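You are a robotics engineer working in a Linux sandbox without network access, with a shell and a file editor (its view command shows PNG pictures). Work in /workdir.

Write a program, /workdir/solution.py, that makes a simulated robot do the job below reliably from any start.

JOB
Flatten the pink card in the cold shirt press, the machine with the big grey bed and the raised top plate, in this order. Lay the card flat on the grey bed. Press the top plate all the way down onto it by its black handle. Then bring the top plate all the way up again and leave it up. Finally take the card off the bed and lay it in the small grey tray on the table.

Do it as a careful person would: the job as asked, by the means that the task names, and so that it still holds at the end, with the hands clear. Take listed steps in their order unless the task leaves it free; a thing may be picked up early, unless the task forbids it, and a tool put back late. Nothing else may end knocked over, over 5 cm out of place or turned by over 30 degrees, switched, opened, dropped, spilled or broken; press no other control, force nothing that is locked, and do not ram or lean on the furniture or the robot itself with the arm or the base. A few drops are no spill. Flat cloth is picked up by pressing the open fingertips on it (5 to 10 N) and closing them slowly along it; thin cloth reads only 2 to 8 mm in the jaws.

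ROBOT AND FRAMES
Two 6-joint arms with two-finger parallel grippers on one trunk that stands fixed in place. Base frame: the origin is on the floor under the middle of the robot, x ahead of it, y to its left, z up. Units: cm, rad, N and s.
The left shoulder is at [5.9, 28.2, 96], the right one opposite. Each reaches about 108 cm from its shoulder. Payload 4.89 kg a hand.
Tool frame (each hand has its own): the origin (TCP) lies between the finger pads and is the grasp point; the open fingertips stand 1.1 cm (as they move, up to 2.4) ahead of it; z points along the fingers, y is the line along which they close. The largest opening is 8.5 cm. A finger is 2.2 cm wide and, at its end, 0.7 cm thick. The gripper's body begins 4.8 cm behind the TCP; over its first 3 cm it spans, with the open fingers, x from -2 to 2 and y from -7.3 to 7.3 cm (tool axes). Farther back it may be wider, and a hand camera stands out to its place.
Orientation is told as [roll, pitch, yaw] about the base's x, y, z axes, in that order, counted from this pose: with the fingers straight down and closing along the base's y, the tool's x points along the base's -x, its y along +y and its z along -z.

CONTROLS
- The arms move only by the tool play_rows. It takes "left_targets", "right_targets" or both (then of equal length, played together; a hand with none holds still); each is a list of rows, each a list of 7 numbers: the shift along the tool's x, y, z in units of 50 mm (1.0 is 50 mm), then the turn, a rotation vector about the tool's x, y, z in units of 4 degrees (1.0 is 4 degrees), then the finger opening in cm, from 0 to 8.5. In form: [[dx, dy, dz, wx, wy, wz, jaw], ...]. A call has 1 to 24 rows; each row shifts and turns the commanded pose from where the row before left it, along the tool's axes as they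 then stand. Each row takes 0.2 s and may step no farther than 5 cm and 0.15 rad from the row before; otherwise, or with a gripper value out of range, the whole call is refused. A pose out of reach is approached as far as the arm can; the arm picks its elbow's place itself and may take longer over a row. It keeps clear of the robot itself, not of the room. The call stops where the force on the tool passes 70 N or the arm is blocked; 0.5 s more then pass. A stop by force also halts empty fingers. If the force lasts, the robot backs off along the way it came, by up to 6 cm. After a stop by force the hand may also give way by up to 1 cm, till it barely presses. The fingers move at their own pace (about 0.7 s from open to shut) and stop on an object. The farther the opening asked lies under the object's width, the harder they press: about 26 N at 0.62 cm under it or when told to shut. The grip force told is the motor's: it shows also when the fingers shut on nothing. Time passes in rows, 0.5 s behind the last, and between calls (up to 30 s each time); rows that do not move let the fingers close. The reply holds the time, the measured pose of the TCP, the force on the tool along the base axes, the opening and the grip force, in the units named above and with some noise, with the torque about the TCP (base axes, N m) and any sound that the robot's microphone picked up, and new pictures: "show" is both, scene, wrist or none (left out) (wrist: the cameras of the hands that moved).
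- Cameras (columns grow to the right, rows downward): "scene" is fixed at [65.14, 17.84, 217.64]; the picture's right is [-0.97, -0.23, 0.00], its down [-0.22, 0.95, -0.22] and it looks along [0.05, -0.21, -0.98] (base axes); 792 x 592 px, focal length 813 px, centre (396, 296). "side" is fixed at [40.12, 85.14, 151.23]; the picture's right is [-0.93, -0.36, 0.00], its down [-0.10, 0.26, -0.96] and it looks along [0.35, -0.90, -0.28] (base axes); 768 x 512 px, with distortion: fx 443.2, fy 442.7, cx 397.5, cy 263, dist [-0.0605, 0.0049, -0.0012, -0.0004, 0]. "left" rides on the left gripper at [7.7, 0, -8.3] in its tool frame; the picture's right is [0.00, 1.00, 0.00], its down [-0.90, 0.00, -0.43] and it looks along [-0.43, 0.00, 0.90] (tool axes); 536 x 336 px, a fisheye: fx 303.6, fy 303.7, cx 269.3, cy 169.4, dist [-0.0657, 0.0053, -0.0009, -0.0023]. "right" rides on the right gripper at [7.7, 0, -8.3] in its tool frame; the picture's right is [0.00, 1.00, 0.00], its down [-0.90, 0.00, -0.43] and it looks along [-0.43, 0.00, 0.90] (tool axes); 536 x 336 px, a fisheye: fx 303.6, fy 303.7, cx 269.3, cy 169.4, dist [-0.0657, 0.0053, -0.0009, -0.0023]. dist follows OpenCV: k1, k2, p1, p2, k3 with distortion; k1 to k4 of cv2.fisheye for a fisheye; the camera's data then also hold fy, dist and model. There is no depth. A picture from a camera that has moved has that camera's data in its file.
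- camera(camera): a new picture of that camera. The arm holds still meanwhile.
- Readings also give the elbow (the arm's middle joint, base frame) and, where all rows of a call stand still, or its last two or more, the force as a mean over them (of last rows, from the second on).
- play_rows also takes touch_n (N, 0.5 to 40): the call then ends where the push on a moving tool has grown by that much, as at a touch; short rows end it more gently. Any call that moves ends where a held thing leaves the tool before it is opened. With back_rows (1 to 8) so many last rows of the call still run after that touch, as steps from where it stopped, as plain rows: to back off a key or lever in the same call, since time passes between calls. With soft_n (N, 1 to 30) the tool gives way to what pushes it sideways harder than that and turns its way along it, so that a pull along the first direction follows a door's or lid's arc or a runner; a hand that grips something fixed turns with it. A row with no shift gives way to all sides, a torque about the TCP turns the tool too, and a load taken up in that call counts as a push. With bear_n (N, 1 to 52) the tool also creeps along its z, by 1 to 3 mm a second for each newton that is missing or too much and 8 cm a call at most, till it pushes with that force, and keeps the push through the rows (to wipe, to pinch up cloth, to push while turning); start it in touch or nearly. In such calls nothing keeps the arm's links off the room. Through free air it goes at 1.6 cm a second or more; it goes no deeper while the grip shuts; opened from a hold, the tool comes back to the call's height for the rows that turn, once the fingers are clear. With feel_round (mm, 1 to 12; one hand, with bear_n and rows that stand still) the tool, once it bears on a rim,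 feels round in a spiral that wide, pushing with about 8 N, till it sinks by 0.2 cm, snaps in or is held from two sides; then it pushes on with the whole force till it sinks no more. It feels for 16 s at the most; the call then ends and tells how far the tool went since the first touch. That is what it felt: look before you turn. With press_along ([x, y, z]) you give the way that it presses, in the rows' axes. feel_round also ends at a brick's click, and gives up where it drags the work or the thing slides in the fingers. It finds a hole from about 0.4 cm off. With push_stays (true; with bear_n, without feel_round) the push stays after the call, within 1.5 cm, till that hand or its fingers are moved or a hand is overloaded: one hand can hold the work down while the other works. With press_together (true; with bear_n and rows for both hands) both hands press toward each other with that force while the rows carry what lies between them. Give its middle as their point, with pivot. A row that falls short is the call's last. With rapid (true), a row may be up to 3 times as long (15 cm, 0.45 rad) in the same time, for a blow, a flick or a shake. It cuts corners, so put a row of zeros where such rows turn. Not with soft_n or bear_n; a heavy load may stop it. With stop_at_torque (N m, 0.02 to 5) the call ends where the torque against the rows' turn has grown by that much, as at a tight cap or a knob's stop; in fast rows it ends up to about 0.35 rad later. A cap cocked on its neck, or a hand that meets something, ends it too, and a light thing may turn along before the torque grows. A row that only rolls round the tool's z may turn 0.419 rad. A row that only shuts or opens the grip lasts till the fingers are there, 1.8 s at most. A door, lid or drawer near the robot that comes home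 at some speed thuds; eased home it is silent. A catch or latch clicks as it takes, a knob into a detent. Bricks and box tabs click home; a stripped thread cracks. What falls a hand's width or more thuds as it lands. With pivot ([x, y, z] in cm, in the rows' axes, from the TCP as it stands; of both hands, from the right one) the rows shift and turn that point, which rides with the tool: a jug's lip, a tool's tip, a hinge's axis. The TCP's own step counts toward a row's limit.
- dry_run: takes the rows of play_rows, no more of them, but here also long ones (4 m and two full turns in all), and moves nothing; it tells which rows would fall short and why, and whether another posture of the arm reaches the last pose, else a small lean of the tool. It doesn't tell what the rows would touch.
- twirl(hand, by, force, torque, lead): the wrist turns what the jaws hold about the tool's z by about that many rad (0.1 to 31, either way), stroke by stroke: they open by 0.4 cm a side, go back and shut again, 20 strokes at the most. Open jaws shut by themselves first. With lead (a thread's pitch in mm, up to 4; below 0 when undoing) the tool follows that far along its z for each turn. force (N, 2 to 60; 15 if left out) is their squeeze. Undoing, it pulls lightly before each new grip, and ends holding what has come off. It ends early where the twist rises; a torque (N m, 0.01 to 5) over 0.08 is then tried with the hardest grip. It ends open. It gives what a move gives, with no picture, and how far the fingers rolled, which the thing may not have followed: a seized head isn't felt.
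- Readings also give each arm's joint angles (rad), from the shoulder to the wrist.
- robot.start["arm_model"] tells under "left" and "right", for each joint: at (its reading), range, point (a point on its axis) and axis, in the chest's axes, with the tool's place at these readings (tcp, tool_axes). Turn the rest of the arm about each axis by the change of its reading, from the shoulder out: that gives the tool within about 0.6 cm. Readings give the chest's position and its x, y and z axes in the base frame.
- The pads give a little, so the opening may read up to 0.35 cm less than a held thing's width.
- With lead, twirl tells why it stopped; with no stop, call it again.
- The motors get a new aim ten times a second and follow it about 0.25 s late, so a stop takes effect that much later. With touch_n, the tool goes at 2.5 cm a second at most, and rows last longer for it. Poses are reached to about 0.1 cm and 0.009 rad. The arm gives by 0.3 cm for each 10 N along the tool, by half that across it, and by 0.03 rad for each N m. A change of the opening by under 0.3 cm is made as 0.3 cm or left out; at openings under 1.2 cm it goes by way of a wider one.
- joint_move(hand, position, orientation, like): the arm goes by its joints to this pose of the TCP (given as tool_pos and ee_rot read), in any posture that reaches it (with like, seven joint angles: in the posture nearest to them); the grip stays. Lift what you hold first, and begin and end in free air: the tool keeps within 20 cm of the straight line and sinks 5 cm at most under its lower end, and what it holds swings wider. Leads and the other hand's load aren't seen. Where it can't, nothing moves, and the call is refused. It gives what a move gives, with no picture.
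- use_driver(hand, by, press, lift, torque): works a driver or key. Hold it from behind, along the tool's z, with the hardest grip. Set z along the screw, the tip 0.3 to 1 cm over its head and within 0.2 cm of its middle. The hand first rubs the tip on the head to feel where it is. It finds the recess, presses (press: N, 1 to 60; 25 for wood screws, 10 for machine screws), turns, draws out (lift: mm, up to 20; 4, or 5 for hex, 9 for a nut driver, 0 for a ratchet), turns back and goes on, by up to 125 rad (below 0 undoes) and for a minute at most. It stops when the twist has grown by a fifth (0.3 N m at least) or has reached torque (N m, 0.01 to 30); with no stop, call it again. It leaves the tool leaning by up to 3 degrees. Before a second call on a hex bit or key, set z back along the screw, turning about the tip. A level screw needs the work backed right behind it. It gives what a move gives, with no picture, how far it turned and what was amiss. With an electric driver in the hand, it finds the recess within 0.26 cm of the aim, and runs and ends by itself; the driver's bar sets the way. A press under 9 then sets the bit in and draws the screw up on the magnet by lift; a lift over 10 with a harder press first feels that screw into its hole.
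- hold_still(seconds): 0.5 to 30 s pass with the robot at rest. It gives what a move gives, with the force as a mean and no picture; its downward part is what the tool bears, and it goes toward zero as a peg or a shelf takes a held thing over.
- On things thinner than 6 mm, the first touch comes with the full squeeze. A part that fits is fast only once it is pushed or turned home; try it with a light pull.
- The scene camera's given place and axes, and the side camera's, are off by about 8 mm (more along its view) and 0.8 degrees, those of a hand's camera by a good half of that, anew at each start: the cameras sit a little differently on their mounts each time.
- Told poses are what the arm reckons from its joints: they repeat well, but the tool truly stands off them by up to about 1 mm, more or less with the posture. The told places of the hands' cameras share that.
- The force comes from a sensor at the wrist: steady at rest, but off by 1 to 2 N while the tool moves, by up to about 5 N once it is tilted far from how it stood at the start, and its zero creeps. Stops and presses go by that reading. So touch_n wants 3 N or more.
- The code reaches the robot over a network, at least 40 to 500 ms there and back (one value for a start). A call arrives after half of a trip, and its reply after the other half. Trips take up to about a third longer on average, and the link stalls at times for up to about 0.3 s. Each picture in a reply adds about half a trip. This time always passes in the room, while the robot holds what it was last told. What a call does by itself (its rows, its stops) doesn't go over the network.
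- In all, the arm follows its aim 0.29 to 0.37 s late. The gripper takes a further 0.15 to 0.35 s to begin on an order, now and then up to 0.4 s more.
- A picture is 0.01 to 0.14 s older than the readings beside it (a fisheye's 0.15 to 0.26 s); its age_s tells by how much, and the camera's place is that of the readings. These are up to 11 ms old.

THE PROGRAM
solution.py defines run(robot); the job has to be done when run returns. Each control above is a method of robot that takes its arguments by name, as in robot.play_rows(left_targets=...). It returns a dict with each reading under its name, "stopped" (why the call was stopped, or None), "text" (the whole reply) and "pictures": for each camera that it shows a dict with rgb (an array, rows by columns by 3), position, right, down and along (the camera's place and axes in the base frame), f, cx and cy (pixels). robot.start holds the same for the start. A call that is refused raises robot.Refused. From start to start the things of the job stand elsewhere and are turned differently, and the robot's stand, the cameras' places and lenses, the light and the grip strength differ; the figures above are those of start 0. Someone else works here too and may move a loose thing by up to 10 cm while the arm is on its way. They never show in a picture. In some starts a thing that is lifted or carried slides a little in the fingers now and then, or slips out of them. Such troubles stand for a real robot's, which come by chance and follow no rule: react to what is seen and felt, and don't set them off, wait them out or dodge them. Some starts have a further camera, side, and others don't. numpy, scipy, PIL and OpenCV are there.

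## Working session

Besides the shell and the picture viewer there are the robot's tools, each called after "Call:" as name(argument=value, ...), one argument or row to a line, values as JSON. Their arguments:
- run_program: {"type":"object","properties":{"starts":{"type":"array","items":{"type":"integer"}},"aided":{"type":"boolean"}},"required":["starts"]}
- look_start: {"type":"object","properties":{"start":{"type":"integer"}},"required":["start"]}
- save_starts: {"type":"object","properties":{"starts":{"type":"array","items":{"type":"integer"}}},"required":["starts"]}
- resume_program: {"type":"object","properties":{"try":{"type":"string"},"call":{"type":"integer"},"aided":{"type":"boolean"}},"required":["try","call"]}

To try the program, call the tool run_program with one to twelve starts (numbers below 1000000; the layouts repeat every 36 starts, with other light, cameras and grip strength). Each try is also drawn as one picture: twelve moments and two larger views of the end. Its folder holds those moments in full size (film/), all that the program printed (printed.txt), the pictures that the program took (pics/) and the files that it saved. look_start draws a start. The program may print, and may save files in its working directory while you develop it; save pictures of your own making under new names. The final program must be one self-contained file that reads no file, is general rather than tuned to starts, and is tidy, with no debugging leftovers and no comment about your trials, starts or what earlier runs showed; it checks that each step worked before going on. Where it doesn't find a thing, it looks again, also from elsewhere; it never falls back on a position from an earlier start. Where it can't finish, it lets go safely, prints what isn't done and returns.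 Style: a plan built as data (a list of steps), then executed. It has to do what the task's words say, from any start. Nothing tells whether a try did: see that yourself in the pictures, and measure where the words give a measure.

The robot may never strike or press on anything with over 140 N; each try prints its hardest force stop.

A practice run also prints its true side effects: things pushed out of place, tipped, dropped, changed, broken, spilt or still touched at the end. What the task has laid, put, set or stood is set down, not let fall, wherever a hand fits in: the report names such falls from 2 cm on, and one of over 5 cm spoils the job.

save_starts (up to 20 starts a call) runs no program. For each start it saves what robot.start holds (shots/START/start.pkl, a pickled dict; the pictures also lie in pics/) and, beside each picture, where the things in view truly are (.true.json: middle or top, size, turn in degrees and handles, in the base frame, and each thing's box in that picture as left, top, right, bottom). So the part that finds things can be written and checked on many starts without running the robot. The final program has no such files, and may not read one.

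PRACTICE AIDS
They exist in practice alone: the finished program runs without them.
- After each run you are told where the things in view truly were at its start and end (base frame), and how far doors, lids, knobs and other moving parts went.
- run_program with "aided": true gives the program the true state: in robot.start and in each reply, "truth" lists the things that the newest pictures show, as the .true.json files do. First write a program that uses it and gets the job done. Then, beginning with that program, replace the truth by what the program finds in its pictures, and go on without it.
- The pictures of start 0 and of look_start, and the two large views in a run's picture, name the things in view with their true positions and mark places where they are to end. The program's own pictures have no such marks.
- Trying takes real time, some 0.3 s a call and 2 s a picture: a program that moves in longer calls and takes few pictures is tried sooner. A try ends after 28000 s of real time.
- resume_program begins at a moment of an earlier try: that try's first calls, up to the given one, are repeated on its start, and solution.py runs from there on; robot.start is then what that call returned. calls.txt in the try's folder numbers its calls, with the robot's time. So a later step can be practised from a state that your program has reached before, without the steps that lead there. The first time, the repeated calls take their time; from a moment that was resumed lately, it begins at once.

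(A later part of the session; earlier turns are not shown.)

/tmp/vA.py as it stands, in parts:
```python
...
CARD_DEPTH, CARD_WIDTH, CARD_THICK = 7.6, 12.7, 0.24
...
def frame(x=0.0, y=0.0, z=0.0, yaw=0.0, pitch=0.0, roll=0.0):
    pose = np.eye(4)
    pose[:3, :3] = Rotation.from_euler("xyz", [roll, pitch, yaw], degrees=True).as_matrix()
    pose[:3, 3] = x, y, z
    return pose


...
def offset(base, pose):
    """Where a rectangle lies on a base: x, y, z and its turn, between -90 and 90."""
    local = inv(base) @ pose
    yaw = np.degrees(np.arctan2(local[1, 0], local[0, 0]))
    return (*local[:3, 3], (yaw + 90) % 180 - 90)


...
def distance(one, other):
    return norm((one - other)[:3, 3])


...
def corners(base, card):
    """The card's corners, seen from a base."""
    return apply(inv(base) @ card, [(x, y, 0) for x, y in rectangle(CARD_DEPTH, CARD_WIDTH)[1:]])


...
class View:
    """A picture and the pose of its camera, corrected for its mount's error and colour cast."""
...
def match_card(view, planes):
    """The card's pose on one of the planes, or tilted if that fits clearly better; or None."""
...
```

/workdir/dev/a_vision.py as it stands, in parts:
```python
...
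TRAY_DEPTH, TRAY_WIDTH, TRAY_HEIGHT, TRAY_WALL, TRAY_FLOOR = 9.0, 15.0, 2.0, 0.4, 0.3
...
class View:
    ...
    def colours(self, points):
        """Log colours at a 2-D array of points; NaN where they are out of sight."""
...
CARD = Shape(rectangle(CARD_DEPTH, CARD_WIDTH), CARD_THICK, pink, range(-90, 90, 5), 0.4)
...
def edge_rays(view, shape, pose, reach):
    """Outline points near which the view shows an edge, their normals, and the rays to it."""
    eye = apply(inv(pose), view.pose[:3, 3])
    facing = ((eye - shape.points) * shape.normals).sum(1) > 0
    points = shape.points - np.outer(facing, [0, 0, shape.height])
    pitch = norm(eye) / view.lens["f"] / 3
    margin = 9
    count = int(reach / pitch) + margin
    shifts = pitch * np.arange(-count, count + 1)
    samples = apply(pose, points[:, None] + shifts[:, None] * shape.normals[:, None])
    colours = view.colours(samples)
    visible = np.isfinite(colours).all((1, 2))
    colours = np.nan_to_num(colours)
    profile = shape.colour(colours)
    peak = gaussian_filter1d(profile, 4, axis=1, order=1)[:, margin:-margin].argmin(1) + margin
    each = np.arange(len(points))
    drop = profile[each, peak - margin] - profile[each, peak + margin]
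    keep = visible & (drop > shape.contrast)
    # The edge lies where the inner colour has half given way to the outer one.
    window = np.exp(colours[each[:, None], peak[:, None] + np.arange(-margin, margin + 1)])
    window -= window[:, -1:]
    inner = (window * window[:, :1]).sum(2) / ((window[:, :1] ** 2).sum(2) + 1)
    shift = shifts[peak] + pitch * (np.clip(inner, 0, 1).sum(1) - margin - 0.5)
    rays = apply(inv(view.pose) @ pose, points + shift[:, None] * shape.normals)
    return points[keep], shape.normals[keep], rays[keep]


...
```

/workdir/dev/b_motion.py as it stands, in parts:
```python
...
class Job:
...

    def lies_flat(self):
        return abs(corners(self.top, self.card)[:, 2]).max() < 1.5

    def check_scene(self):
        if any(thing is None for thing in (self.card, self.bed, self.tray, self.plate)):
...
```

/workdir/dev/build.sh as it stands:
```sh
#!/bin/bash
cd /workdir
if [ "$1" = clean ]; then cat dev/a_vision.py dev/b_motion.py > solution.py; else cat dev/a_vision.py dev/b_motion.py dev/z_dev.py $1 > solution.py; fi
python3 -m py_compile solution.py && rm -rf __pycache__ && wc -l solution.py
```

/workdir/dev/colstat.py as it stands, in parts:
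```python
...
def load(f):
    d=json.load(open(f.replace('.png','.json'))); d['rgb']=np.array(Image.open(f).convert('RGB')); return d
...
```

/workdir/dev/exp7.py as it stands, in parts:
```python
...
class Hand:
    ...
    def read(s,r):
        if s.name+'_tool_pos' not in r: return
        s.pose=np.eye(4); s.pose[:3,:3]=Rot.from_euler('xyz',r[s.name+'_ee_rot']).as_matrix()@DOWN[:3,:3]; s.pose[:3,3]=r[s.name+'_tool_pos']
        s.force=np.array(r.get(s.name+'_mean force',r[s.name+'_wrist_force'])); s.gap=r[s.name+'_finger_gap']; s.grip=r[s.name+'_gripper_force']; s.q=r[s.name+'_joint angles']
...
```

View /workdir/dev/m1.png

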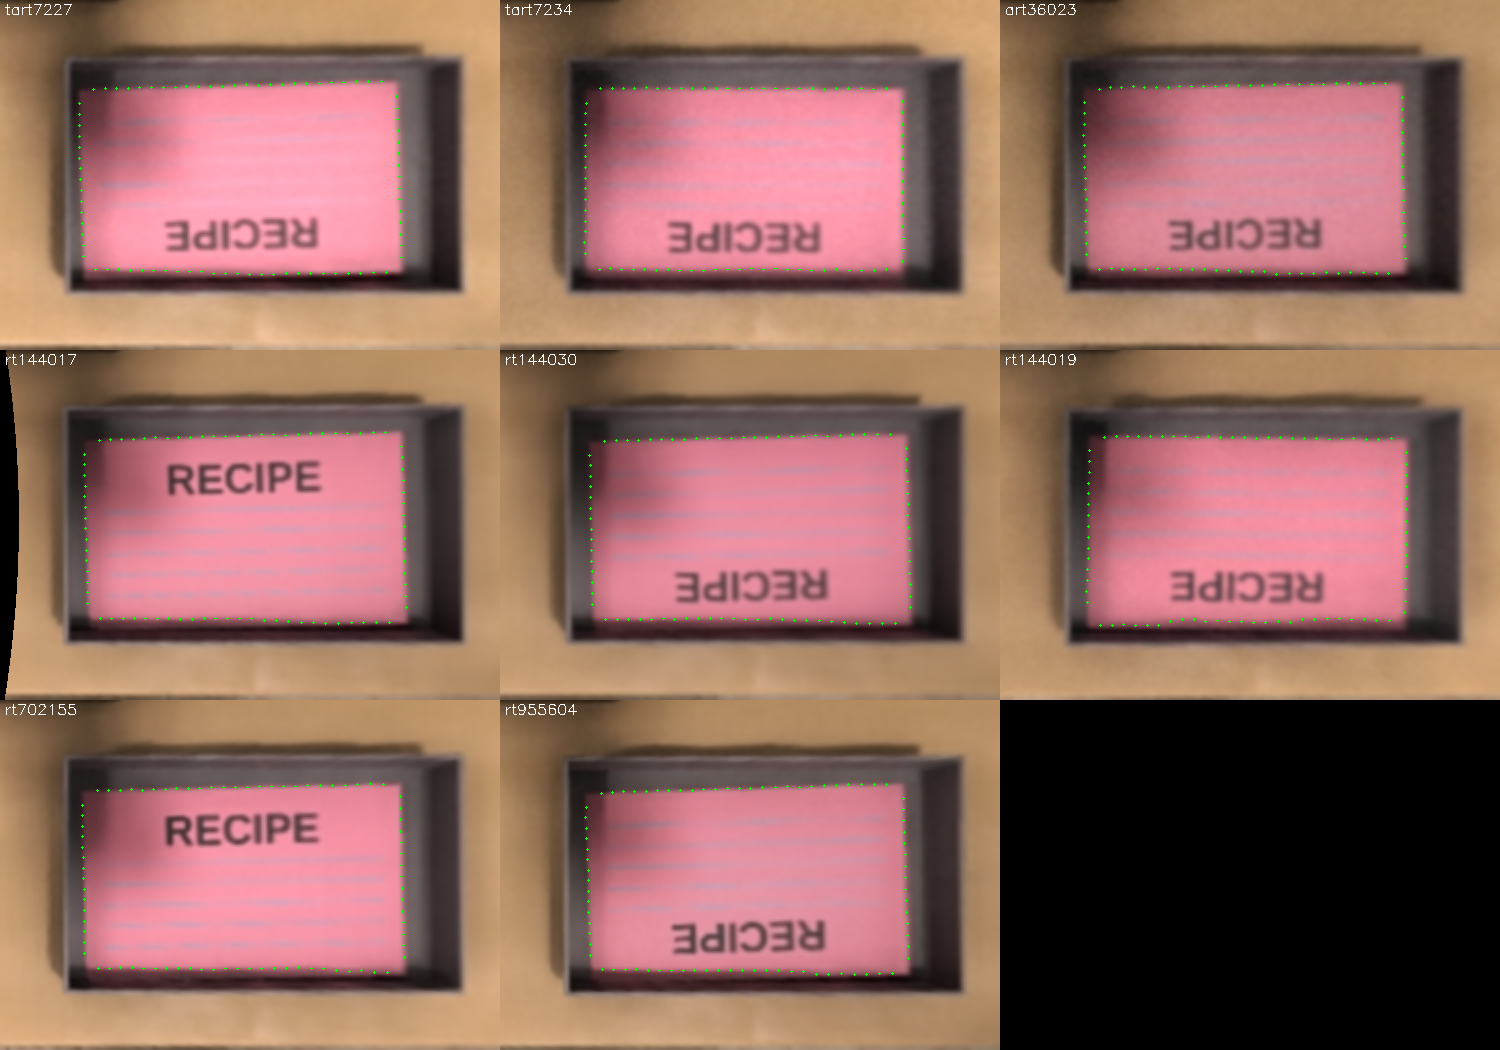

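```bash
cd /workdir && cat > dev/t10.py <<'EOF'
import pickle,sys,os
os.environ['OMP_NUM_THREADS']='1'; os.environ['OPENBLAS_NUM_THREADS']='1'
import numpy as np, cv2
from multiprocessing import Pool
cv2.setNumThreads(1)
np.set_printoptions(precision=2,suppress=True,linewidth=200)
exec(open(sys.argv[1]).read())
aided,tray=pickle.load(open('/workdir/dev/set.pkl','rb'))
def close(i):
    o=aided[i]; k=o['card']; v=View(o['pic'],o['mount'],o['cast']); T=o['T']
    true=frame(k['centre'][0],k['centre'][1],k['centre'][2]+.12,yaw=k['yaw']+90)
    card=match_card(v,[top@frame(*offset(top,true)[:2],CARD_THICK) for top in (T['table'],T['bed'])])
    t=min(k['tilt'],180-k['tilt'])
    if card is None: return i,t,None,None,None
    top=T['bed'] if offset(T['bed'],card)[2]>-1.5 else T['table']
    z=corners(top,card)[:,2]
    return i,t,abs(z).max()<1.5,distance(card,true),z
if __name__=='__main__':
    idx=[i for i,o in enumerate(aided) if o['where']=='find_card']
    with Pool(2) as P: R=P.map(close,idx)
    R=[r for r in R if r[2] is not None and r[3]<3]
    til=[r for r in R if r[1]>5]; fl=[r for r in R if r[1]<2]
    print('truly tilted',len(til),'called flat',sum(r[2] for r in til),'| truly flat',len(fl),'called tilted',sum(not r[2] for r in fl))
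    for r in til:
        if r[2]: print('   T->flat',aided[r[0]]['run'],aided[r[0]]['tag'],round(r[1],1),round(r[3],2),r[4],aided[r[0]]['card']['centre'])
    for r in fl:
        if not r[2]: print('   F->tilt',aided[r[0]]['run'],aided[r[0]]['tag'],round(r[1],1),round(r[3],2),r[4],aided[r[0]]['card']['centre'])
EOF
for f in dev/final_v3.py /tmp/vA.py /tmp/vC.py; do echo == $f; python3 dev/t10.py $f; done
```

```text
== dev/final_v3.py
truly tilted 312 called flat 15 | truly flat 591 called tilted 93
   T->flat ns/015_start28 124 20 1.45 [0.24 0.24 0.24 0.24] [78.5, 4.1, 96.4]
   T->flat uns/017_start2 116 20 1.5 [0.24 0.24 0.24 0.24] [78.7, -1.0, 96.4]
   T->flat uns/018_start2 137 20 1.46 [0.24 0.24 0.24 0.24] [78.7, -1.2, 96.4]
   T->flat ns/018_start22 173 27 1.81 [-0.81 -0.47  1.18  0.84] [67.5, 10.6, 87.8]
   T->flat ns/018_start22 190 27 1.73 [0.24 0.24 0.24 0.24] [67.4, 10.9, 87.8]
   T->flat ns/018_start22 226 27 1.74 [0.24 0.24 0.24 0.24] [67.4, 10.9, 87.8]
   T->flat ns/018_start22 246 27 1.73 [0.24 0.24 0.24 0.24] [67.4, 10.9, 87.8]
   T->flat ns/018_start22 255 27 1.74 [0.24 0.24 0.24 0.24] [67.4, 10.9, 87.8]
   T->flat ns/018_start22 291 27 1.73 [0.24 0.24 0.24 0.24] [67.4, 10.9, 87.8]
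   T->flat ns/018_start22 327 27 1.74 [0.24 0.24 0.24 0.24] [67.4, 10.9, 87.8]
   T->flat ns/018_start22 341 27 2.03 [-1.15 -1.47  1.02  1.35] [67.4, 10.9, 87.8]
   T->flat ns/018_start22 345 27 1.74 [0.24 0.24 0.24 0.24] [67.4, 10.9, 87.8]
   T->flat ns/018_start22 363 27 1.73 [0.24 0.24 0.24 0.24] [67.4, 10.9, 87.8]
   T->flat ns/018_start22 377 27 2.01 [-1.16 -1.48  1.06  1.39] [67.4, 10.9, 87.8]
   T->flat ns/018_start22 381 27 1.73 [0.24 0.24 0.24 0.24] [67.4, 10.9, 87.8]
   F->tilt s/013_start127 151 0 1.54 [1.32 2.89 2.78 1.21] [67.7, -9.9, 86.4]
   F->tilt ns/016_start28 84 1 0.63 [2.73 2.91 2.9  2.71] [62.1, -15.1, 88.1]
   F->tilt ns/016_start28 93 1 0.61 [2.71 2.82 2.84 2.73] [62.8, -15.1, 88.1]
   F->tilt ns/016_start28 102 1 0.58 [2.73 2.82 2.82 2.73] [63.7, -15.0, 88.1]
   F->tilt ns/016_start28 110 1 0.58 [2.69 2.7  2.79 2.77] [64.5, -15.1, 88.1]
   F->tilt ns/016_start28 128 1 0.57 [2.72 2.71 2.81 2.82] [65.2, -15.1, 88.1]
   F->tilt ns/016_start28 133 1 0.54 [2.68 2.7  2.79 2.77] [65.2, -15.1, 88.1]
   F->tilt ns/016_start28 142 1 0.54 [2.67 2.68 2.79 2.78] [65.5, -15.2, 88.1]
   F->tilt ns/016_start28 150 1 0.56 [2.71 2.7  2.78 2.79] [65.7, -15.3, 88.1]
   F->tilt ns/016_start28 159 1 0.57 [2.71 2.7  2.81 2.82] [65.9, -15.4, 88.1]
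   F->tilt ns/016_start28 177 0 0.51 [2.66 2.68 2.74 2.73] [66.1, -15.5, 88.1]
   F->tilt ns/016_start28 182 0 0.52 [2.68 2.66 2.76 2.78] [66.1, -15.5, 88.1]
   F->tilt ns/016_start28 191 1 0.59 [2.73 2.84 2.78 2.67] [66.1, -15.6, 88.1]
   F->tilt ns/016_start28 200 0 0.59 [2.68 2.63 2.69 2.74] [66.2, -15.6, 88.0]
   F->tilt ns/016_start28 209 0 0.63 [2.69 2.66 2.73 2.76] [66.2, -15.6, 88.0]
   F->tilt ns/016_start28 226 0 0.61 [2.68 2.63 2.72 2.76] [66.2, -15.6, 88.0]
   F->tilt ns/016_start28 231 0 0.65 [2.71 2.66 2.77 2.83] [66.2, -15.6, 88.0]
   F->tilt ns/016_start28 240 0 0.62 [2.7  2.68 2.73 2.75] [66.3, -15.7, 88.0]
   F->tilt ns/016_start28 248 0 0.59 [2.67 2.7  2.7  2.67] [66.3, -15.7, 88.0]
   F->tilt ns/016_start28 257 0 0.57 [2.65 2.64 2.67 2.68] [66.3, -15.7, 88.0]
   F->tilt uns/017_start0 91 1 0.2 [2.3  2.44 2.51 2.37] [62.7, -11.2, 88.1]
   F->tilt uns/017_start0 102 1 0.18 [2.3  2.46 2.47 2.31] [62.7, -11.2, 88.1]
   F->tilt ns/017_start10 164 0 0.97 [0.97 1.82 1.87 1.01] [62.6, -9.1, 86.4]
   F->tilt ns/017_start10 182 0 1.02 [1.03 1.87 1.88 1.04] [62.6, -9.1, 86.4]
   F->tilt ns/017_start10 200 0 0.99 [0.99 1.89 1.89 0.99] [62.6, -9.1, 86.4]
   F->tilt ns/017_start10 218 0 0.98 [1.05 1.79 1.79 1.05] [62.6, -9.1, 86.4]
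   F->tilt ns/017_start10 238 0 1.01 [1.02 1.86 1.89 1.05] [62.6, -9.1, 86.4]
   F->tilt ns/017_start10 249 0 0.99 [1.05 1.88 1.81 0.98] [62.6, -9.1, 86.4]
   F->tilt ns/017_start10 267 0 0.99 [1.03 1.83 1.83 1.03] [62.6, -9.1, 86.4]
   F->tilt ns/017_start10 284 0 1.01 [1.04 1.85 1.88 1.06] [62.6, -9.1, 86.4]
   F->tilt ns/017_start10 302 0 0.98 [1.05 1.79 1.8  1.07] [62.6, -9.1, 86.4]
   F->tilt ns/017_start10 320 0 0.94 [0.97 1.75 1.81 1.03] [62.6, -9.1, 86.4]
   F->tilt ns/017_start10 338 0 1.03 [1.09 1.86 1.86 1.09] [62.6, -9.1, 86.4]
   F->tilt ns/017_start10 356 0 1.0 [1.08 1.81 1.81 1.07] [62.6, -9.1, 86.4]
   F->tilt ns/017_start10 374 0 1.02 [1.   1.93 1.94 1.01] [62.6, -9.1, 86.4]
   F->tilt ns/017_start10 394 0 0.99 [1.08 1.81 1.81 1.07] [62.6, -9.1, 86.4]
   F->tilt ns/017_start10 405 0 0.93 [0.96 1.77 1.82 1.  ] [62.6, -9.1, 86.4]
   F->tilt ns/017_start10 423 0 1.03 [1.08 1.91 1.88 1.06] [62.6, -9.1, 86.4]
   F->tilt ns/017_start10 441 0 1.0 [1.04 1.89 1.86 1.01] [62.6, -9.1, 86.4]
   F->tilt ns/017_start10 459 0 0.99 [1.03 1.83 1.84 1.04] [62.6, -9.1, 86.4]
   F->tilt ns/017_start10 477 0 0.99 [1.06 1.79 1.81 1.07] [62.6, -9.1, 86.4]
   F->tilt ns/017_start10 495 0 1.02 [1.06 1.88 1.87 1.05] [62.6, -9.1, 86.4]
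   F->tilt ns/017_start10 513 0 1.02 [1.06 1.89 1.87 1.05] [62.6, -9.1, 86.4]
   F->tilt ns/017_start10 518 0 0.98 [1.06 1.94 1.82 0.95] [62.6, -9.1, 86.4]
   F->tilt ns/017_start28 84 1 0.54 [2.62 2.84 2.84 2.62] [62.0, -15.1, 88.1]
   F->tilt ns/017_start28 95 1 0.54 [2.64 2.83 2.81 2.62] [62.0, -15.1, 88.1]
   F->tilt ns/017_start28 131 1 0.44 [2.53 2.47 2.53 2.6 ] [63.2, -15.4, 88.0]
   F->tilt ns/018_start10 123 0 1.25 [1.15 1.26 2.34 2.23] [62.6, -9.0, 86.4]
   F->tilt ns/018_start10 128 0 0.93 [0.97 1.93 1.83 0.86] [62.6, -9.0, 86.4]
   F->tilt uns/018_start3 82 0 0.23 [2.44 2.4  2.41 2.45] [61.4, -6.2, 88.1]
   F->tilt uns/018_start3 86 0 0.2 [2.49 2.43 2.33 2.38] [61.4, -6.2, 88.1]
   F->tilt uns/018_start3 97 0 0.23 [2.44 2.41 2.41 2.44] [61.4, -6.2, 88.1]
   F->tilt uns/018_start3 101 0 0.18 [2.45 2.42 2.33 2.36] [61.4, -6.2, 88.1]
   F->tilt uns/018_start3 114 0 0.23 [2.44 2.39 2.4  2.45] [61.4, -5.5, 88.1]
   F->tilt uns/018_start3 118 0 0.2 [2.49 2.45 2.35 2.39] [61.4, -5.5, 88.1]
   F->tilt uns/018_start3 129 0 0.23 [2.45 2.4  2.41 2.46] [61.4, -5.5, 88.1]
   F->tilt uns/018_start3 133 0 0.2 [2.49 2.45 2.33 2.38] [61.4, -5.5, 88.1]
   F->tilt uns/018_start3 151 0 0.24 [2.45 2.45 2.44 2.44] [61.4, -6.5, 88.1]
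   F->tilt uns/018_start3 155 0 0.24 [2.5  2.44 2.34 2.4 ] [61.4, -6.5, 88.1]
   F->tilt uns/018_start3 173 0 0.18 [2.42 2.42 2.38 2.38] [61.3, -7.6, 88.1]
   F->tilt uns/018_start3 177 0 0.21 [2.48 2.44 2.32 2.36] [61.3, -7.6, 88.1]
   F->tilt uns/018_start3 190 0 0.28 [2.47 2.5  2.48 2.46] [61.3, -8.9, 88.1]
   F->tilt uns/018_start3 194 0 0.17 [2.45 2.43 2.32 2.33] [61.3, -8.9, 88.1]
   F->tilt uns/018_start3 205 0 0.22 [2.45 2.45 2.38 2.38] [61.3, -8.9, 88.1]
   F->tilt uns/018_start3 209 0 0.2 [2.48 2.44 2.35 2.39] [61.3, -8.9, 88.1]
   F->tilt uns/018_start3 253 0 1.01 [0.96 2.09 2.05 0.92] [62.7, -12.6, 86.4]
   F->tilt uns/018_start3 257 0 0.93 [2.03 0.91 0.83 1.96] [62.7, -12.6, 86.4]
   F->tilt uns/018_start3 262 0 1.08 [0.95 2.22 2.19 0.92] [62.7, -12.6, 86.4]
   F->tilt uns/018_start3 266 0 0.97 [2.07 0.96 0.88 1.99] [62.7, -12.6, 86.4]
   F->tilt uns/019_start0 70 0 0.2 [2.33 2.43 2.48 2.39] [62.0, -7.9, 88.1]
   F->tilt uns/019_start0 74 0 0.17 [2.31 2.48 2.4  2.24] [62.0, -7.9, 88.1]
   F->tilt uns/019_start0 85 0 0.19 [2.33 2.46 2.44 2.31] [62.0, -7.9, 88.1]
   F->tilt uns/019_start0 89 0 0.17 [2.31 2.49 2.42 2.24] [62.0, -7.9, 88.1]
   F->tilt uns/019_start3 82 0 0.17 [2.4  2.36 2.38 2.41] [61.5, -6.1, 88.1]
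   F->tilt uns/019_start3 86 0 0.2 [2.45 2.41 2.33 2.36] [61.5, -6.1, 88.1]
   F->tilt uns/019_start3 97 0 0.17 [2.4  2.35 2.36 2.42] [61.5, -6.1, 88.1]
   F->tilt uns/019_start3 101 0 0.17 [2.4  2.38 2.29 2.3 ] [61.5, -6.1, 88.1]
   F->tilt uns/019_start3 149 0 0.8 [0.87 1.77 1.72 0.81] [62.8, -9.6, 86.4]
   F->tilt uns/019_start3 153 0 0.89 [1.76 0.79 0.99 1.96] [62.8, -9.6, 86.4]
   F->tilt uns/019_start3 158 0 0.91 [0.93 1.94 1.9  0.89] [62.8, -9.6, 86.4]
   F->tilt uns/019_start3 162 0 0.93 [1.81 0.85 1.01 1.97] [62.8, -9.6, 86.4]
   F->tilt uns/019_start3 173 0 0.89 [0.88 1.86 1.89 0.91] [62.8, -9.6, 86.4]
   F->tilt uns/019_start3 177 0 0.95 [1.83 0.85 1.02 2.  ] [62.8, -9.6, 86.4]
   F->tilt uns/019_start3 182 0 0.91 [0.86 1.98 1.95 0.82] [62.8, -9.6, 86.4]
   F->tilt uns/019_start3 186 0 0.93 [1.8  0.86 1.01 1.95] [62.8, -9.6, 86.4]
   F->tilt uns/019_start3 197 0 0.87 [0.85 1.92 1.9  0.82] [62.8, -9.6, 86.4]
   F->tilt uns/019_start3 201 0 0.91 [1.78 0.83 1.01 1.96] [62.8, -9.6, 86.4]
   F->tilt uns/019_start3 206 0 0.92 [0.91 1.97 1.92 0.85] [62.8, -9.6, 86.4]
   F->tilt uns/019_start3 210 0 0.87 [1.74 0.87 0.95 1.81] [62.8, -9.6, 86.4]
   F->tilt uns/019_start4 124 0 0.91 [1.05 1.91 1.78 0.91] [61.9, -14.9, 86.4]
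   F->tilt uns/019_start4 128 0 0.84 [1.75 0.98 0.96 1.73] [61.9, -14.9, 86.4]
   F->tilt uns/019_start4 133 0 1.16 [1.05 2.3  2.29 1.03] [61.9, -14.9, 86.4]
   F->tilt uns/019_start4 137 0 0.85 [1.78 1.   0.96 1.74] [61.9, -14.9, 86.4]
== /tmp/vA.py
truly tilted 312 called flat 15 | truly flat 583 called tilted 66
   T->flat ns/015_start28 124 20 1.45 [0.24 0.24 0.24 0.24] [78.5, 4.1, 96.4]
   T->flat uns/017_start2 116 20 1.5 [0.24 0.24 0.24 0.24] [78.7, -1.0, 96.4]
   T->flat uns/018_start2 137 20 1.46 [0.24 0.24 0.24 0.24] [78.7, -1.2, 96.4]
   T->flat ns/018_start22 173 27 2.04 [-0.89 -0.61  0.79  0.51] [67.5, 10.6, 87.8]
   T->flat ns/018_start22 190 27 1.87 [-0.6  -0.34  0.83  0.57] [67.4, 10.9, 87.8]
   T->flat ns/018_start22 208 27 1.74 [0.24 0.24 0.24 0.24] [67.4, 10.9, 87.8]
   T->flat ns/018_start22 226 27 1.74 [0.24 0.24 0.24 0.24] [67.4, 10.9, 87.8]
   T->flat ns/018_start22 246 27 1.74 [0.24 0.24 0.24 0.24] [67.4, 10.9, 87.8]
   T->flat ns/018_start22 291 27 1.73 [0.24 0.24 0.24 0.24] [67.4, 10.9, 87.8]
   T->flat ns/018_start22 309 27 1.73 [0.24 0.24 0.24 0.24] [67.4, 10.9, 87.8]
   T->flat ns/018_start22 327 27 1.74 [0.24 0.24 0.24 0.24] [67.4, 10.9, 87.8]
   T->flat ns/018_start22 363 27 1.73 [0.24 0.24 0.24 0.24] [67.4, 10.9, 87.8]
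   T->flat ns/018_start22 381 27 1.78 [-0.62 -0.35  1.05  0.79] [67.4, 10.9, 87.8]
   T->flat ns/018_start22 409 26 1.89 [-0.56 -0.29  0.72  0.45] [67.3, 11.3, 87.8]
   T->flat ns/018_start22 427 26 1.72 [0.24 0.24 0.24 0.24] [67.3, 11.3, 87.8]
   F->tilt ns/016_start28 84 1 0.45 [2.48 2.69 2.78 2.57] [62.1, -15.1, 88.1]
   F->tilt ns/016_start28 93 1 0.43 [2.46 2.62 2.73 2.58] [62.8, -15.1, 88.1]
   F->tilt ns/016_start28 102 1 0.41 [2.49 2.61 2.72 2.6 ] [63.7, -15.0, 88.1]
   F->tilt ns/016_start28 110 1 0.42 [2.46 2.57 2.7  2.58] [64.5, -15.1, 88.1]
   F->tilt ns/016_start28 128 1 0.39 [2.47 2.56 2.71 2.62] [65.2, -15.1, 88.1]
   F->tilt ns/016_start28 133 1 0.38 [2.47 2.56 2.69 2.6 ] [65.2, -15.1, 88.1]
   F->tilt ns/016_start28 142 1 0.39 [2.46 2.53 2.68 2.62] [65.5, -15.2, 88.1]
   F->tilt ns/016_start28 150 1 0.4 [2.48 2.55 2.69 2.62] [65.7, -15.3, 88.1]
   F->tilt ns/016_start28 159 1 0.4 [2.5  2.56 2.69 2.63] [65.9, -15.4, 88.1]
   F->tilt ns/016_start28 177 0 0.35 [2.48 2.53 2.63 2.58] [66.1, -15.5, 88.1]
   F->tilt ns/016_start28 182 0 0.37 [2.5  2.57 2.63 2.57] [66.1, -15.5, 88.1]
   F->tilt ns/016_start28 191 1 0.41 [2.51 2.68 2.64 2.47] [66.1, -15.6, 88.1]
   F->tilt ns/016_start28 200 0 0.44 [2.49 2.46 2.57 2.6 ] [66.2, -15.6, 88.0]
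   F->tilt ns/016_start28 209 0 0.47 [2.51 2.52 2.6  2.59] [66.2, -15.6, 88.0]
   F->tilt ns/016_start28 226 0 0.44 [2.48 2.49 2.58 2.57] [66.2, -15.6, 88.0]
   F->tilt ns/016_start28 231 0 0.47 [2.51 2.52 2.62 2.61] [66.2, -15.6, 88.0]
   F->tilt ns/016_start28 240 0 0.43 [2.48 2.48 2.56 2.56] [66.3, -15.7, 88.0]
   F->tilt ns/016_start28 248 0 0.42 [2.48 2.53 2.55 2.5 ] [66.3, -15.7, 88.0]
   F->tilt ns/016_start28 257 0 0.38 [2.44 2.44 2.51 2.51] [66.3, -15.7, 88.0]
   F->tilt uns/017_start0 91 1 0.07 [2.22 2.32 2.32 2.23] [62.7, -11.2, 88.1]
   F->tilt uns/017_start0 102 1 0.08 [2.18 2.33 2.37 2.22] [62.7, -11.2, 88.1]
   F->tilt ns/017_start10 164 0 0.73 [-0.76 -1.54  0.53  1.3 ] [62.6, -9.1, 86.4]
   F->tilt ns/017_start10 182 0 1.06 [ 0.21 -2.01 -1.24  0.98] [62.6, -9.1, 86.4]
   F->tilt ns/017_start10 200 0 0.69 [ 1.22  0.68 -1.56 -1.02] [62.6, -9.1, 86.4]
   F->tilt ns/017_start10 218 0 0.7 [-0.73 -1.52  0.55  1.34] [62.6, -9.1, 86.4]
   F->tilt ns/017_start10 238 0 1.05 [ 0.21 -1.99 -1.24  0.96] [62.6, -9.1, 86.4]
   F->tilt ns/017_start10 284 0 0.69 [-0.68 -1.54  0.55  1.41] [62.6, -9.1, 86.4]
   F->tilt ns/017_start10 338 0 0.75 [-0.75 -1.56  0.46  1.27] [62.6, -9.1, 86.4]
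   F->tilt ns/017_start10 356 0 0.7 [-0.7  -1.52  0.58  1.39] [62.6, -9.1, 86.4]
   F->tilt ns/017_start10 374 0 0.99 [ 0.29 -1.79 -1.19  0.88] [62.6, -9.1, 86.4]
   F->tilt ns/017_start10 394 0 0.56 [-0.79 -1.31  1.09  1.61] [62.6, -9.1, 86.4]
   F->tilt ns/017_start10 405 0 0.76 [-0.75 -1.55  0.46  1.25] [62.6, -9.1, 86.4]
   F->tilt ns/017_start10 423 0 0.95 [ 0.33 -1.8  -1.15  0.98] [62.6, -9.1, 86.4]
   F->tilt ns/017_start10 441 0 1.04 [ 0.24 -1.9  -1.23  0.9 ] [62.6, -9.1, 86.4]
   F->tilt ns/017_start10 459 0 0.62 [ 1.35  0.79 -1.54 -0.98] [62.6, -9.1, 86.4]
   F->tilt ns/017_start10 477 0 0.7 [-0.72 -1.52  0.58  1.38] [62.6, -9.1, 86.4]
   F->tilt ns/017_start10 513 0 0.75 [-0.77 -1.53  0.54  1.29] [62.6, -9.1, 86.4]
   F->tilt ns/017_start10 518 0 1.02 [ 0.35 -1.87 -1.33  0.89] [62.6, -9.1, 86.4]
   F->tilt ns/017_start28 84 1 0.35 [2.38 2.59 2.69 2.47] [62.0, -15.1, 88.1]
   F->tilt ns/017_start28 95 1 0.36 [2.39 2.58 2.69 2.5 ] [62.0, -15.1, 88.1]
   F->tilt ns/017_start28 131 1 0.26 [2.35 2.28 2.35 2.43] [63.2, -15.4, 88.0]
   F->tilt ns/018_start10 128 0 1.11 [ 0.18 -1.86 -1.32  0.73] [62.6, -9.0, 86.4]
   F->tilt uns/018_start3 82 0 0.18 [2.36 2.34 2.38 2.4 ] [61.4, -6.2, 88.1]
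   F->tilt uns/018_start3 86 0 0.16 [2.43 2.36 2.3  2.37] [61.4, -6.2, 88.1]
   F->tilt uns/018_start3 97 0 0.17 [2.36 2.36 2.38 2.38] [61.4, -6.2, 88.1]
   F->tilt uns/018_start3 101 0 0.13 [2.38 2.35 2.31 2.34] [61.4, -6.2, 88.1]
   F->tilt uns/018_start3 114 0 0.18 [2.36 2.33 2.37 2.41] [61.4, -5.5, 88.1]
   F->tilt uns/018_start3 118 0 0.16 [2.42 2.37 2.33 2.38] [61.4, -5.5, 88.1]
   F->tilt uns/018_start3 129 0 0.17 [2.36 2.34 2.38 2.4 ] [61.4, -5.5, 88.1]
   F->tilt uns/018_start3 133 0 0.15 [2.43 2.39 2.31 2.35] [61.4, -5.5, 88.1]
   F->tilt uns/018_start3 151 0 0.18 [2.36 2.4  2.42 2.39] [61.4, -6.5, 88.1]
   F->tilt uns/018_start3 155 0 0.21 [2.46 2.38 2.3  2.38] [61.4, -6.5, 88.1]
   F->tilt uns/018_start3 173 0 0.1 [2.33 2.32 2.32 2.32] [61.3, -7.6, 88.1]
   F->tilt uns/018_start3 177 0 0.17 [2.42 2.37 2.29 2.34] [61.3, -7.6, 88.1]
   F->tilt uns/018_start3 190 0 0.21 [2.37 2.41 2.44 2.4 ] [61.3, -8.9, 88.1]
   F->tilt uns/018_start3 194 0 0.12 [2.4  2.37 2.29 2.31] [61.3, -8.9, 88.1]
   F->tilt uns/018_start3 205 0 0.16 [2.36 2.36 2.33 2.33] [61.3, -8.9, 88.1]
   F->tilt uns/018_start3 209 0 0.16 [2.42 2.38 2.33 2.37] [61.3, -8.9, 88.1]
   F->tilt uns/019_start0 70 0 0.12 [2.23 2.38 2.4  2.26] [62.0, -7.9, 88.1]
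   F->tilt uns/019_start0 74 0 0.13 [2.28 2.42 2.36 2.21] [62.0, -7.9, 88.1]
   F->tilt uns/019_start0 85 0 0.12 [2.26 2.42 2.37 2.22] [62.0, -7.9, 88.1]
   F->tilt uns/019_start0 89 0 0.13 [2.29 2.42 2.37 2.24] [62.0, -7.9, 88.1]
   F->tilt uns/019_start3 82 0 0.1 [2.3  2.3  2.33 2.34] [61.5, -6.1, 88.1]
   F->tilt uns/019_start3 86 0 0.16 [2.39 2.36 2.3  2.34] [61.5, -6.1, 88.1]
   F->tilt uns/019_start3 97 0 0.1 [2.32 2.28 2.32 2.35] [61.5, -6.1, 88.1]
   F->tilt uns/019_start3 101 0 0.14 [2.36 2.32 2.26 2.31] [61.5, -6.1, 88.1]
== /tmp/vC.py
truly tilted 312 called flat 14 | truly flat 583 called tilted 67
   T->flat ns/015_start28 124 20 1.45 [0.24 0.24 0.24 0.24] [78.5, 4.1, 96.4]
   T->flat uns/017_start2 116 20 1.5 [0.24 0.24 0.24 0.24] [78.7, -1.0, 96.4]
   T->flat uns/018_start2 137 20 1.46 [0.24 0.24 0.24 0.24] [78.7, -1.2, 96.4]
   T->flat ns/018_start22 173 27 2.0 [-0.87 -0.56  0.84  0.53] [67.5, 10.6, 87.8]
   T->flat ns/018_start22 190 27 1.87 [-0.58 -0.29  0.81  0.53] [67.4, 10.9, 87.8]
   T->flat ns/018_start22 208 27 1.74 [0.24 0.24 0.24 0.24] [67.4, 10.9, 87.8]
   T->flat ns/018_start22 246 27 1.74 [0.24 0.24 0.24 0.24] [67.4, 10.9, 87.8]
   T->flat ns/018_start22 309 27 1.73 [0.24 0.24 0.24 0.24] [67.4, 10.9, 87.8]
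   T->flat ns/018_start22 327 27 1.74 [0.24 0.24 0.24 0.24] [67.4, 10.9, 87.8]
   T->flat ns/018_start22 363 27 1.73 [0.24 0.24 0.24 0.24] [67.4, 10.9, 87.8]
   T->flat ns/018_start22 381 27 1.93 [-0.57 -0.32  0.69  0.44] [67.4, 10.9, 87.8]
   T->flat ns/018_start22 409 26 1.72 [0.24 0.24 0.24 0.24] [67.3, 11.3, 87.8]
   T->flat ns/018_start22 427 26 1.72 [0.24 0.24 0.24 0.24] [67.3, 11.3, 87.8]
   T->flat ns/018_start22 474 25 1.74 [-0.56 -0.89  0.84  1.16] [67.0, 12.5, 87.7]
   F->tilt ns/016_start28 84 1 0.49 [2.52 2.74 2.81 2.6 ] [62.1, -15.1, 88.1]
   F->tilt ns/016_start28 93 1 0.47 [2.51 2.66 2.75 2.6 ] [62.8, -15.1, 88.1]
   F->tilt ns/016_start28 102 1 0.45 [2.54 2.67 2.74 2.61] [63.7, -15.0, 88.1]
   F->tilt ns/016_start28 110 1 0.45 [2.5  2.62 2.72 2.6 ] [64.5, -15.1, 88.1]
   F->tilt ns/016_start28 128 1 0.42 [2.52 2.6  2.73 2.64] [65.2, -15.1, 88.1]
   F->tilt ns/016_start28 133 1 0.41 [2.5  2.59 2.71 2.63] [65.2, -15.1, 88.1]
   F->tilt ns/016_start28 142 1 0.42 [2.5  2.56 2.71 2.64] [65.5, -15.2, 88.1]
   F->tilt ns/016_start28 150 1 0.43 [2.52 2.58 2.71 2.65] [65.7, -15.3, 88.1]
   F->tilt ns/016_start28 159 1 0.42 [2.53 2.58 2.7  2.66] [65.9, -15.4, 88.1]
   F->tilt ns/016_start28 177 0 0.38 [2.51 2.55 2.65 2.61] [66.1, -15.5, 88.1]
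   F->tilt ns/016_start28 182 0 0.39 [2.53 2.58 2.65 2.6 ] [66.1, -15.5, 88.1]
   F->tilt ns/016_start28 191 1 0.44 [2.55 2.7  2.66 2.51] [66.1, -15.6, 88.1]
   F->tilt ns/016_start28 200 0 0.47 [2.52 2.49 2.6  2.63] [66.2, -15.6, 88.0]
   F->tilt ns/016_start28 209 0 0.49 [2.54 2.53 2.61 2.62] [66.2, -15.6, 88.0]
   F->tilt ns/016_start28 226 0 0.46 [2.51 2.5  2.6  2.61] [66.2, -15.6, 88.0]
   F->tilt ns/016_start28 231 0 0.5 [2.54 2.54 2.64 2.64] [66.2, -15.6, 88.0]
   F->tilt ns/016_start28 240 0 0.45 [2.51 2.5  2.58 2.59] [66.3, -15.7, 88.0]
   F->tilt ns/016_start28 248 0 0.44 [2.51 2.55 2.57 2.53] [66.3, -15.7, 88.0]
   F->tilt ns/016_start28 257 0 0.4 [2.48 2.46 2.52 2.53] [66.3, -15.7, 88.0]
   F->tilt uns/017_start0 91 1 0.07 [2.23 2.3  2.32 2.26] [62.7, -11.2, 88.1]
   F->tilt uns/017_start0 102 1 0.08 [2.21 2.32 2.35 2.24] [62.7, -11.2, 88.1]
   F->tilt ns/017_start10 164 0 0.9 [ 0.38 -1.73 -1.09  1.02] [62.6, -9.1, 86.4]
   F->tilt ns/017_start10 182 0 0.98 [ 0.28 -1.9  -1.16  1.02] [62.6, -9.1, 86.4]
   F->tilt ns/017_start10 200 0 0.98 [ 0.71 -1.43 -1.57  0.56] [62.6, -9.1, 86.4]
   F->tilt ns/017_start10 218 0 0.89 [ 0.48 -1.77 -1.18  1.07] [62.6, -9.1, 86.4]
   F->tilt ns/017_start10 238 0 0.97 [ 0.29 -1.86 -1.15  0.99] [62.6, -9.1, 86.4]
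   F->tilt ns/017_start10 249 0 1.0 [ 0.72 -1.39 -1.63  0.48] [62.6, -9.1, 86.4]
   F->tilt ns/017_start10 284 0 0.86 [ 0.48 -1.72 -1.12  1.07] [62.6, -9.1, 86.4]
   F->tilt ns/017_start10 320 0 0.99 [ 0.72 -1.45 -1.59  0.58] [62.6, -9.1, 86.4]
   F->tilt ns/017_start10 338 0 0.85 [ 0.48 -1.68 -1.11  1.05] [62.6, -9.1, 86.4]
   F->tilt ns/017_start10 374 0 0.93 [ 0.33 -1.73 -1.13  0.93] [62.6, -9.1, 86.4]
   F->tilt ns/017_start10 394 0 0.52 [-0.69 -1.27  1.1   1.68] [62.6, -9.1, 86.4]
   F->tilt ns/017_start10 405 0 0.75 [-0.65 -1.54  0.36  1.25] [62.6, -9.1, 86.4]
   F->tilt ns/017_start10 423 0 0.88 [ 0.36 -1.75 -1.04  1.07] [62.6, -9.1, 86.4]
   F->tilt ns/017_start10 441 0 0.94 [ 0.34 -1.74 -1.13  0.95] [62.6, -9.1, 86.4]
   F->tilt ns/017_start10 459 0 0.89 [ 0.46 -1.69 -1.17  0.98] [62.6, -9.1, 86.4]
   F->tilt ns/017_start10 495 0 0.89 [ 0.4  -1.76 -1.11  1.05] [62.6, -9.1, 86.4]
   F->tilt ns/017_start10 513 0 0.9 [ 0.39 -1.77 -1.1   1.05] [62.6, -9.1, 86.4]
   F->tilt ns/017_start10 518 0 0.97 [ 0.42 -1.81 -1.28  0.94] [62.6, -9.1, 86.4]
   F->tilt ns/017_start28 84 1 0.39 [2.42 2.66 2.73 2.49] [62.0, -15.1, 88.1]
   F->tilt ns/017_start28 95 1 0.4 [2.44 2.65 2.73 2.52] [62.0, -15.1, 88.1]
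   F->tilt ns/017_start28 131 1 0.27 [2.38 2.29 2.34 2.43] [63.2, -15.4, 88.0]
   F->tilt ns/018_start10 128 0 1.06 [ 0.23 -1.8  -1.27  0.76] [62.6, -9.0, 86.4]
   F->tilt uns/018_start3 82 0 0.19 [2.39 2.35 2.37 2.41] [61.4, -6.2, 88.1]
   F->tilt uns/018_start3 86 0 0.16 [2.43 2.38 2.32 2.37] [61.4, -6.2, 88.1]
   F->tilt uns/018_start3 97 0 0.19 [2.39 2.36 2.39 2.41] [61.4, -6.2, 88.1]
   F->tilt uns/018_start3 101 0 0.15 [2.4  2.37 2.32 2.35] [61.4, -6.2, 88.1]
   F->tilt uns/018_start3 114 0 0.19 [2.4  2.34 2.36 2.42] [61.4, -5.5, 88.1]
   F->tilt uns/018_start3 118 0 0.17 [2.43 2.39 2.34 2.38] [61.4, -5.5, 88.1]
   F->tilt uns/018_start3 129 0 0.19 [2.39 2.36 2.39 2.42] [61.4, -5.5, 88.1]
   F->tilt uns/018_start3 133 0 0.16 [2.43 2.4  2.33 2.36] [61.4, -5.5, 88.1]
   F->tilt uns/018_start3 151 0 0.2 [2.39 2.4  2.42 2.41] [61.4, -6.5, 88.1]
   F->tilt uns/018_start3 155 0 0.21 [2.44 2.39 2.33 2.38] [61.4, -6.5, 88.1]
   F->tilt uns/018_start3 173 0 0.13 [2.35 2.35 2.35 2.35] [61.3, -7.6, 88.1]
   F->tilt uns/018_start3 177 0 0.18 [2.41 2.39 2.31 2.33] [61.3, -7.6, 88.1]
   F->tilt uns/018_start3 190 0 0.23 [2.41 2.43 2.44 2.43] [61.3, -8.9, 88.1]
   F->tilt uns/018_start3 194 0 0.13 [2.39 2.38 2.31 2.32] [61.3, -8.9, 88.1]
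   F->tilt uns/018_start3 205 0 0.18 [2.39 2.38 2.34 2.35] [61.3, -8.9, 88.1]
   F->tilt uns/018_start3 209 0 0.16 [2.41 2.39 2.34 2.36] [61.3, -8.9, 88.1]
   F->tilt uns/019_start0 70 0 0.14 [2.27 2.39 2.41 2.29] [62.0, -7.9, 88.1]
   F->tilt uns/019_start0 74 0 0.14 [2.28 2.44 2.37 2.21] [62.0, -7.9, 88.1]
   F->tilt uns/019_start0 85 0 0.14 [2.27 2.43 2.4  2.24] [62.0, -7.9, 88.1]
   F->tilt uns/019_start0 89 0 0.15 [2.29 2.44 2.4  2.25] [62.0, -7.9, 88.1]
   F->tilt uns/019_start3 82 0 0.11 [2.33 2.3  2.33 2.36] [61.5, -6.1, 88.1]
   F->tilt uns/019_start3 86 0 0.17 [2.39 2.37 2.32 2.34] [61.5, -6.1, 88.1]
   F->tilt uns/019_start3 97 0 0.11 [2.34 2.29 2.32 2.38] [61.5, -6.1, 88.1]
   F->tilt uns/019_start3 101 0 0.15 [2.37 2.33 2.28 2.32] [61.5, -6.1, 88.1]
```

```bash
cd /workdir && cat > dev/t11.py <<'EOF'
import sys
sys.argv=sys.argv[:2]
src=open('/workdir/dev/t10.py').read().split("if __name__")[0]
exec(src)
if __name__=='__main__':
    idx=[i for i,o in enumerate(aided) if o['where']=='find_card']
    with Pool(2) as P: R=P.map(close,idx)
    R=[r for r in R if r[2] is not None and r[3]<3]
    def kind(r):
        c=aided[r[0]]['card']['centre']; tr=aided[r[0]]['tray']
        near=tr is not None and np.hypot(c[0]-tr['centre'][0],c[1]-tr['centre'][1])<9 and c[2]<92
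        if near and r[1]<2 and c[2]<86.7: return 'flat in/by tray'
        if near: return 'on rim'
        return 'flat else' if r[1]<2 else 'tilted else'
    for k in ('flat in/by tray','on rim','flat else','tilted else'):
        Z=np.array([r[4] for r in R if kind(r)==k])
        print(f'{k:16s}',len(Z),'abs<1.5:',(abs(Z).max(1)<1.5).sum(),'max<1.5:',(Z.max(1)<1.5).sum(),'zmax pct',np.percentile(Z.max(1),[0,2,50,98,100]),'zmin pct',np.percentile(Z.min(1),[0,2,50,98,100]))
EOF
for f in dev/final_v3.py /tmp/vA.py; do echo == $f; python3 dev/t11.py $f; done
```

```text
== dev/final_v3.py
flat in/by tray  80 abs<1.5: 35 max<1.5: 35 zmax pct [0.65 0.67 1.8  2.32 2.89] zmin pct [0.19 0.4  0.85 1.11 1.21]
on rim           156 abs<1.5: 0 max<1.5: 0 zmax pct [2.29 2.34 2.82 3.33 4.77] zmin pct [0.15 0.25 0.67 2.71 2.73]
flat else        463 abs<1.5: 463 max<1.5: 463 zmax pct [0.24 0.24 0.24 0.62 1.21] zmin pct [0.24 0.24 0.24 0.49 0.6 ]
tilted else      206 abs<1.5: 15 max<1.5: 20 zmax pct [0.24 0.24 3.05 4.1  4.18] zmin pct [-3.11 -2.52  0.1   0.38  0.4 ]
== /tmp/vA.py
flat in/by tray  80 abs<1.5: 62 max<1.5: 79 zmax pct [0.24 0.24 0.89 1.47 1.61] zmin pct [-2.01 -1.93 -1.1   0.78  0.8 ]
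on rim           156 abs<1.5: 0 max<1.5: 0 zmax pct [2.25 2.29 2.73 3.19 3.22] zmin pct [0.   0.19 0.5  2.5  2.51]
flat else        455 abs<1.5: 455 max<1.5: 455 zmax pct [0.24 0.24 0.24 0.24 0.75] zmin pct [-0.38  0.24  0.24  0.24  0.56]
tilted else      206 abs<1.5: 15 max<1.5: 15 zmax pct [0.24 0.24 2.96 3.88 4.21] zmin pct [-2.76 -2.32  0.07  0.32  0.33]
```

```bash
cd /workdir && python3 - <<'EOF'
p='dev/a_vision.py'; s=open(p).read()
old="    profile = shape.colour(colours)\n"
new=old+'''    if shape is CARD:                           # a wall beside it mirrors its colour, more dimly
        brightest = np.where(profile > 0.5, colours[..., 0], 0).max(1, keepdims=True)
        profile *= np.exp(2 * np.minimum(colours[..., 0] - brightest, 0))
'''
assert s.count(old)==1; open(p,'w').write(s.replace(old,new))
p='dev/b_motion.py'; s=open(p).read()
old='''    def lies_flat(self):
        return abs(corners(self.top, self.card)[:, 2]).max() < 1.5
'''
new='''    def lies_flat(self):
        """Whether no corner of the card stands up as far as the tray's rim would lift it."""
        return corners(self.top, self.card)[:, 2].max() < TRAY_HEIGHT - 0.2
'''
assert s.count(old)==1; open(p,'w').write(s.replace(old,new))
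EOF
dev/build.sh clean; diff dev/final_v3.py solution.py; awk 'length>100' solution.py
sed -i 's/max()<1.5/max()<1.8/' dev/t11.py
time python3 dev/stress.py solution.py "(22,23,24,33,34)"
```

```text
915 solution.py
226a227,229
>     if shape is CARD:                           # a wall beside it mirrors its colour, more dimly
>         brightest = np.where(profile > 0.5, colours[..., 0], 0).max(1, keepdims=True)
>         profile *= np.exp(2 * np.minimum(colours[..., 0] - brightest, 0))
543c546,547
<         return abs(corners(self.top, self.card)[:, 2]).max() < 1.5
---
>         """Whether no corner of the card stands up as far as the tray's rim would lift it."""
>         return corners(self.top, self.card)[:, 2].max() < TRAY_HEIGHT - 0.2
plain    58 fails [] 0
         bed_con 0.52 bed_err 0.38 bed_share 0.54 card_con 0.76 card_err 0.36 card_share 0.96 plate 0.30 table_con 0.23 table_err 0.41 table_share 0.53 tray_con 0.66 tray_err 0.41 tray_share 0.50
cool     58 fails [] 0
         bed_con 0.53 bed_err 0.38 bed_share 0.54 card_con 0.75 card_err 0.36 card_share 0.96 plate 0.30 table_con 0.22 table_err 0.41 table_share 0.53 tray_con 0.67 tray_err 0.41 tray_share 0.49
warm     58 fails [(503266, 'Setback("the table\'s edge is not in sigh')] 1
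         bed_con 0.52 bed_err 0.51 bed_share 0.49 card_con 0.50 card_err 0.46 card_share 0.81 plate 0.50 table_con 0.17 table_err 0.48 table_share 0.06 tray_con 0.65 tray_err 0.47 tray_share 0.50
green    58 fails [(503266, "Setback('the card is not where it showed")] 1
         bed_con 0.52 bed_err 0.35 bed_share 0.47 card_con 0.38 card_err 0.33 card_share 0.97 plate 0.30 table_con 0.23 table_err 0.38 table_share 0.53 tray_con 0.66 tray_err 0.39 tray_share 0.50
magenta  58 fails [] 0
         bed_con 0.49 bed_err 0.51 bed_share 0.53 card_con 0.71 card_err 0.46 card_share 0.95 plate 0.50 table_con 0.18 table_err 0.46 table_share 0.49 tray_con 0.66 tray_err 0.47 tray_share 0.48
dark     58 fails [] 0
         bed_con 0.52 bed_err 0.38 bed_share 0.50 card_con 0.75 card_err 0.37 card_share 0.98 plate 0.40 table_con 0.23 table_err 0.41 table_share 0.50 tray_con 0.66 tray_err 0.41 tray_share 0.46
bright   58 fails [(7212, 'Setback("the table\'s edge is not in sigh'), (7233, 'Setback("the table\'s edge is not in sigh'), (36021, "Setback('the card is not where it showed"), (36023, 'Setback("the table\'s edge is not in sigh')] 16
         bed_con 0.54 bed_err 0.45 bed_share 0.55 card_con 0.12 card_err 0.39 card_share 0.57 plate 0.40 table_con 0.14 table_err 0.43 table_share 0.03 tray_con 0.67 tray_err 0.44 tray_share 0.49
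lighter  58 fails [(503266, 'Setback("the table\'s edge is not in sigh')] 1
         bed_con 0.52 bed_err 0.49 bed_share 0.49 card_con 0.47 card_err 0.44 card_share 0.72 plate 0.40 table_con 0.15 table_err 0.48 table_share 0.06 tray_con 0.64 tray_err 0.46 tray_share 0.50
blur     58 fails [] 0
         bed_con 0.51 bed_err 0.38 bed_share 0.48 card_con 0.75 card_err 0.34 card_share 0.99 plate 0.30 table_con 0.23 table_err 0.39 table_share 0.53 tray_con 0.66 tray_err 0.40 tray_share 0.50
noise    58 fails [] 0
         bed_con 0.52 bed_err 0.40 bed_share 0.48 card_con 0.73 card_err 0.39 card_share 0.97 plate 0.40 table_con 0.23 table_err 0.43 table_share 0.47 tray_con 0.65 tray_err 0.43 tray_share 0.44
pale     58 fails [] 0
         bed_con 0.49 bed_err 0.35 bed_share 0.49 card_con 0.53 card_err 0.30 card_share 0.92 plate 0.30 table_con 0.15 table_err 0.37 table_share 0.44 tray_con 0.51 tray_err 0.39 tray_share 0.49
vivid    58 fails [] 0
         bed_con 0.39 bed_err 0.52 bed_share 0.54 card_con 0.80 card_err 0.49 card_share 0.99 plate 0.50 table_con 0.29 table_err 0.50 table_share 0.53 tray_con 0.64 tray_err 0.49 tray_share 0.51
real	3m53.308s
user	7m27.704s
sys	0m8.570s
```

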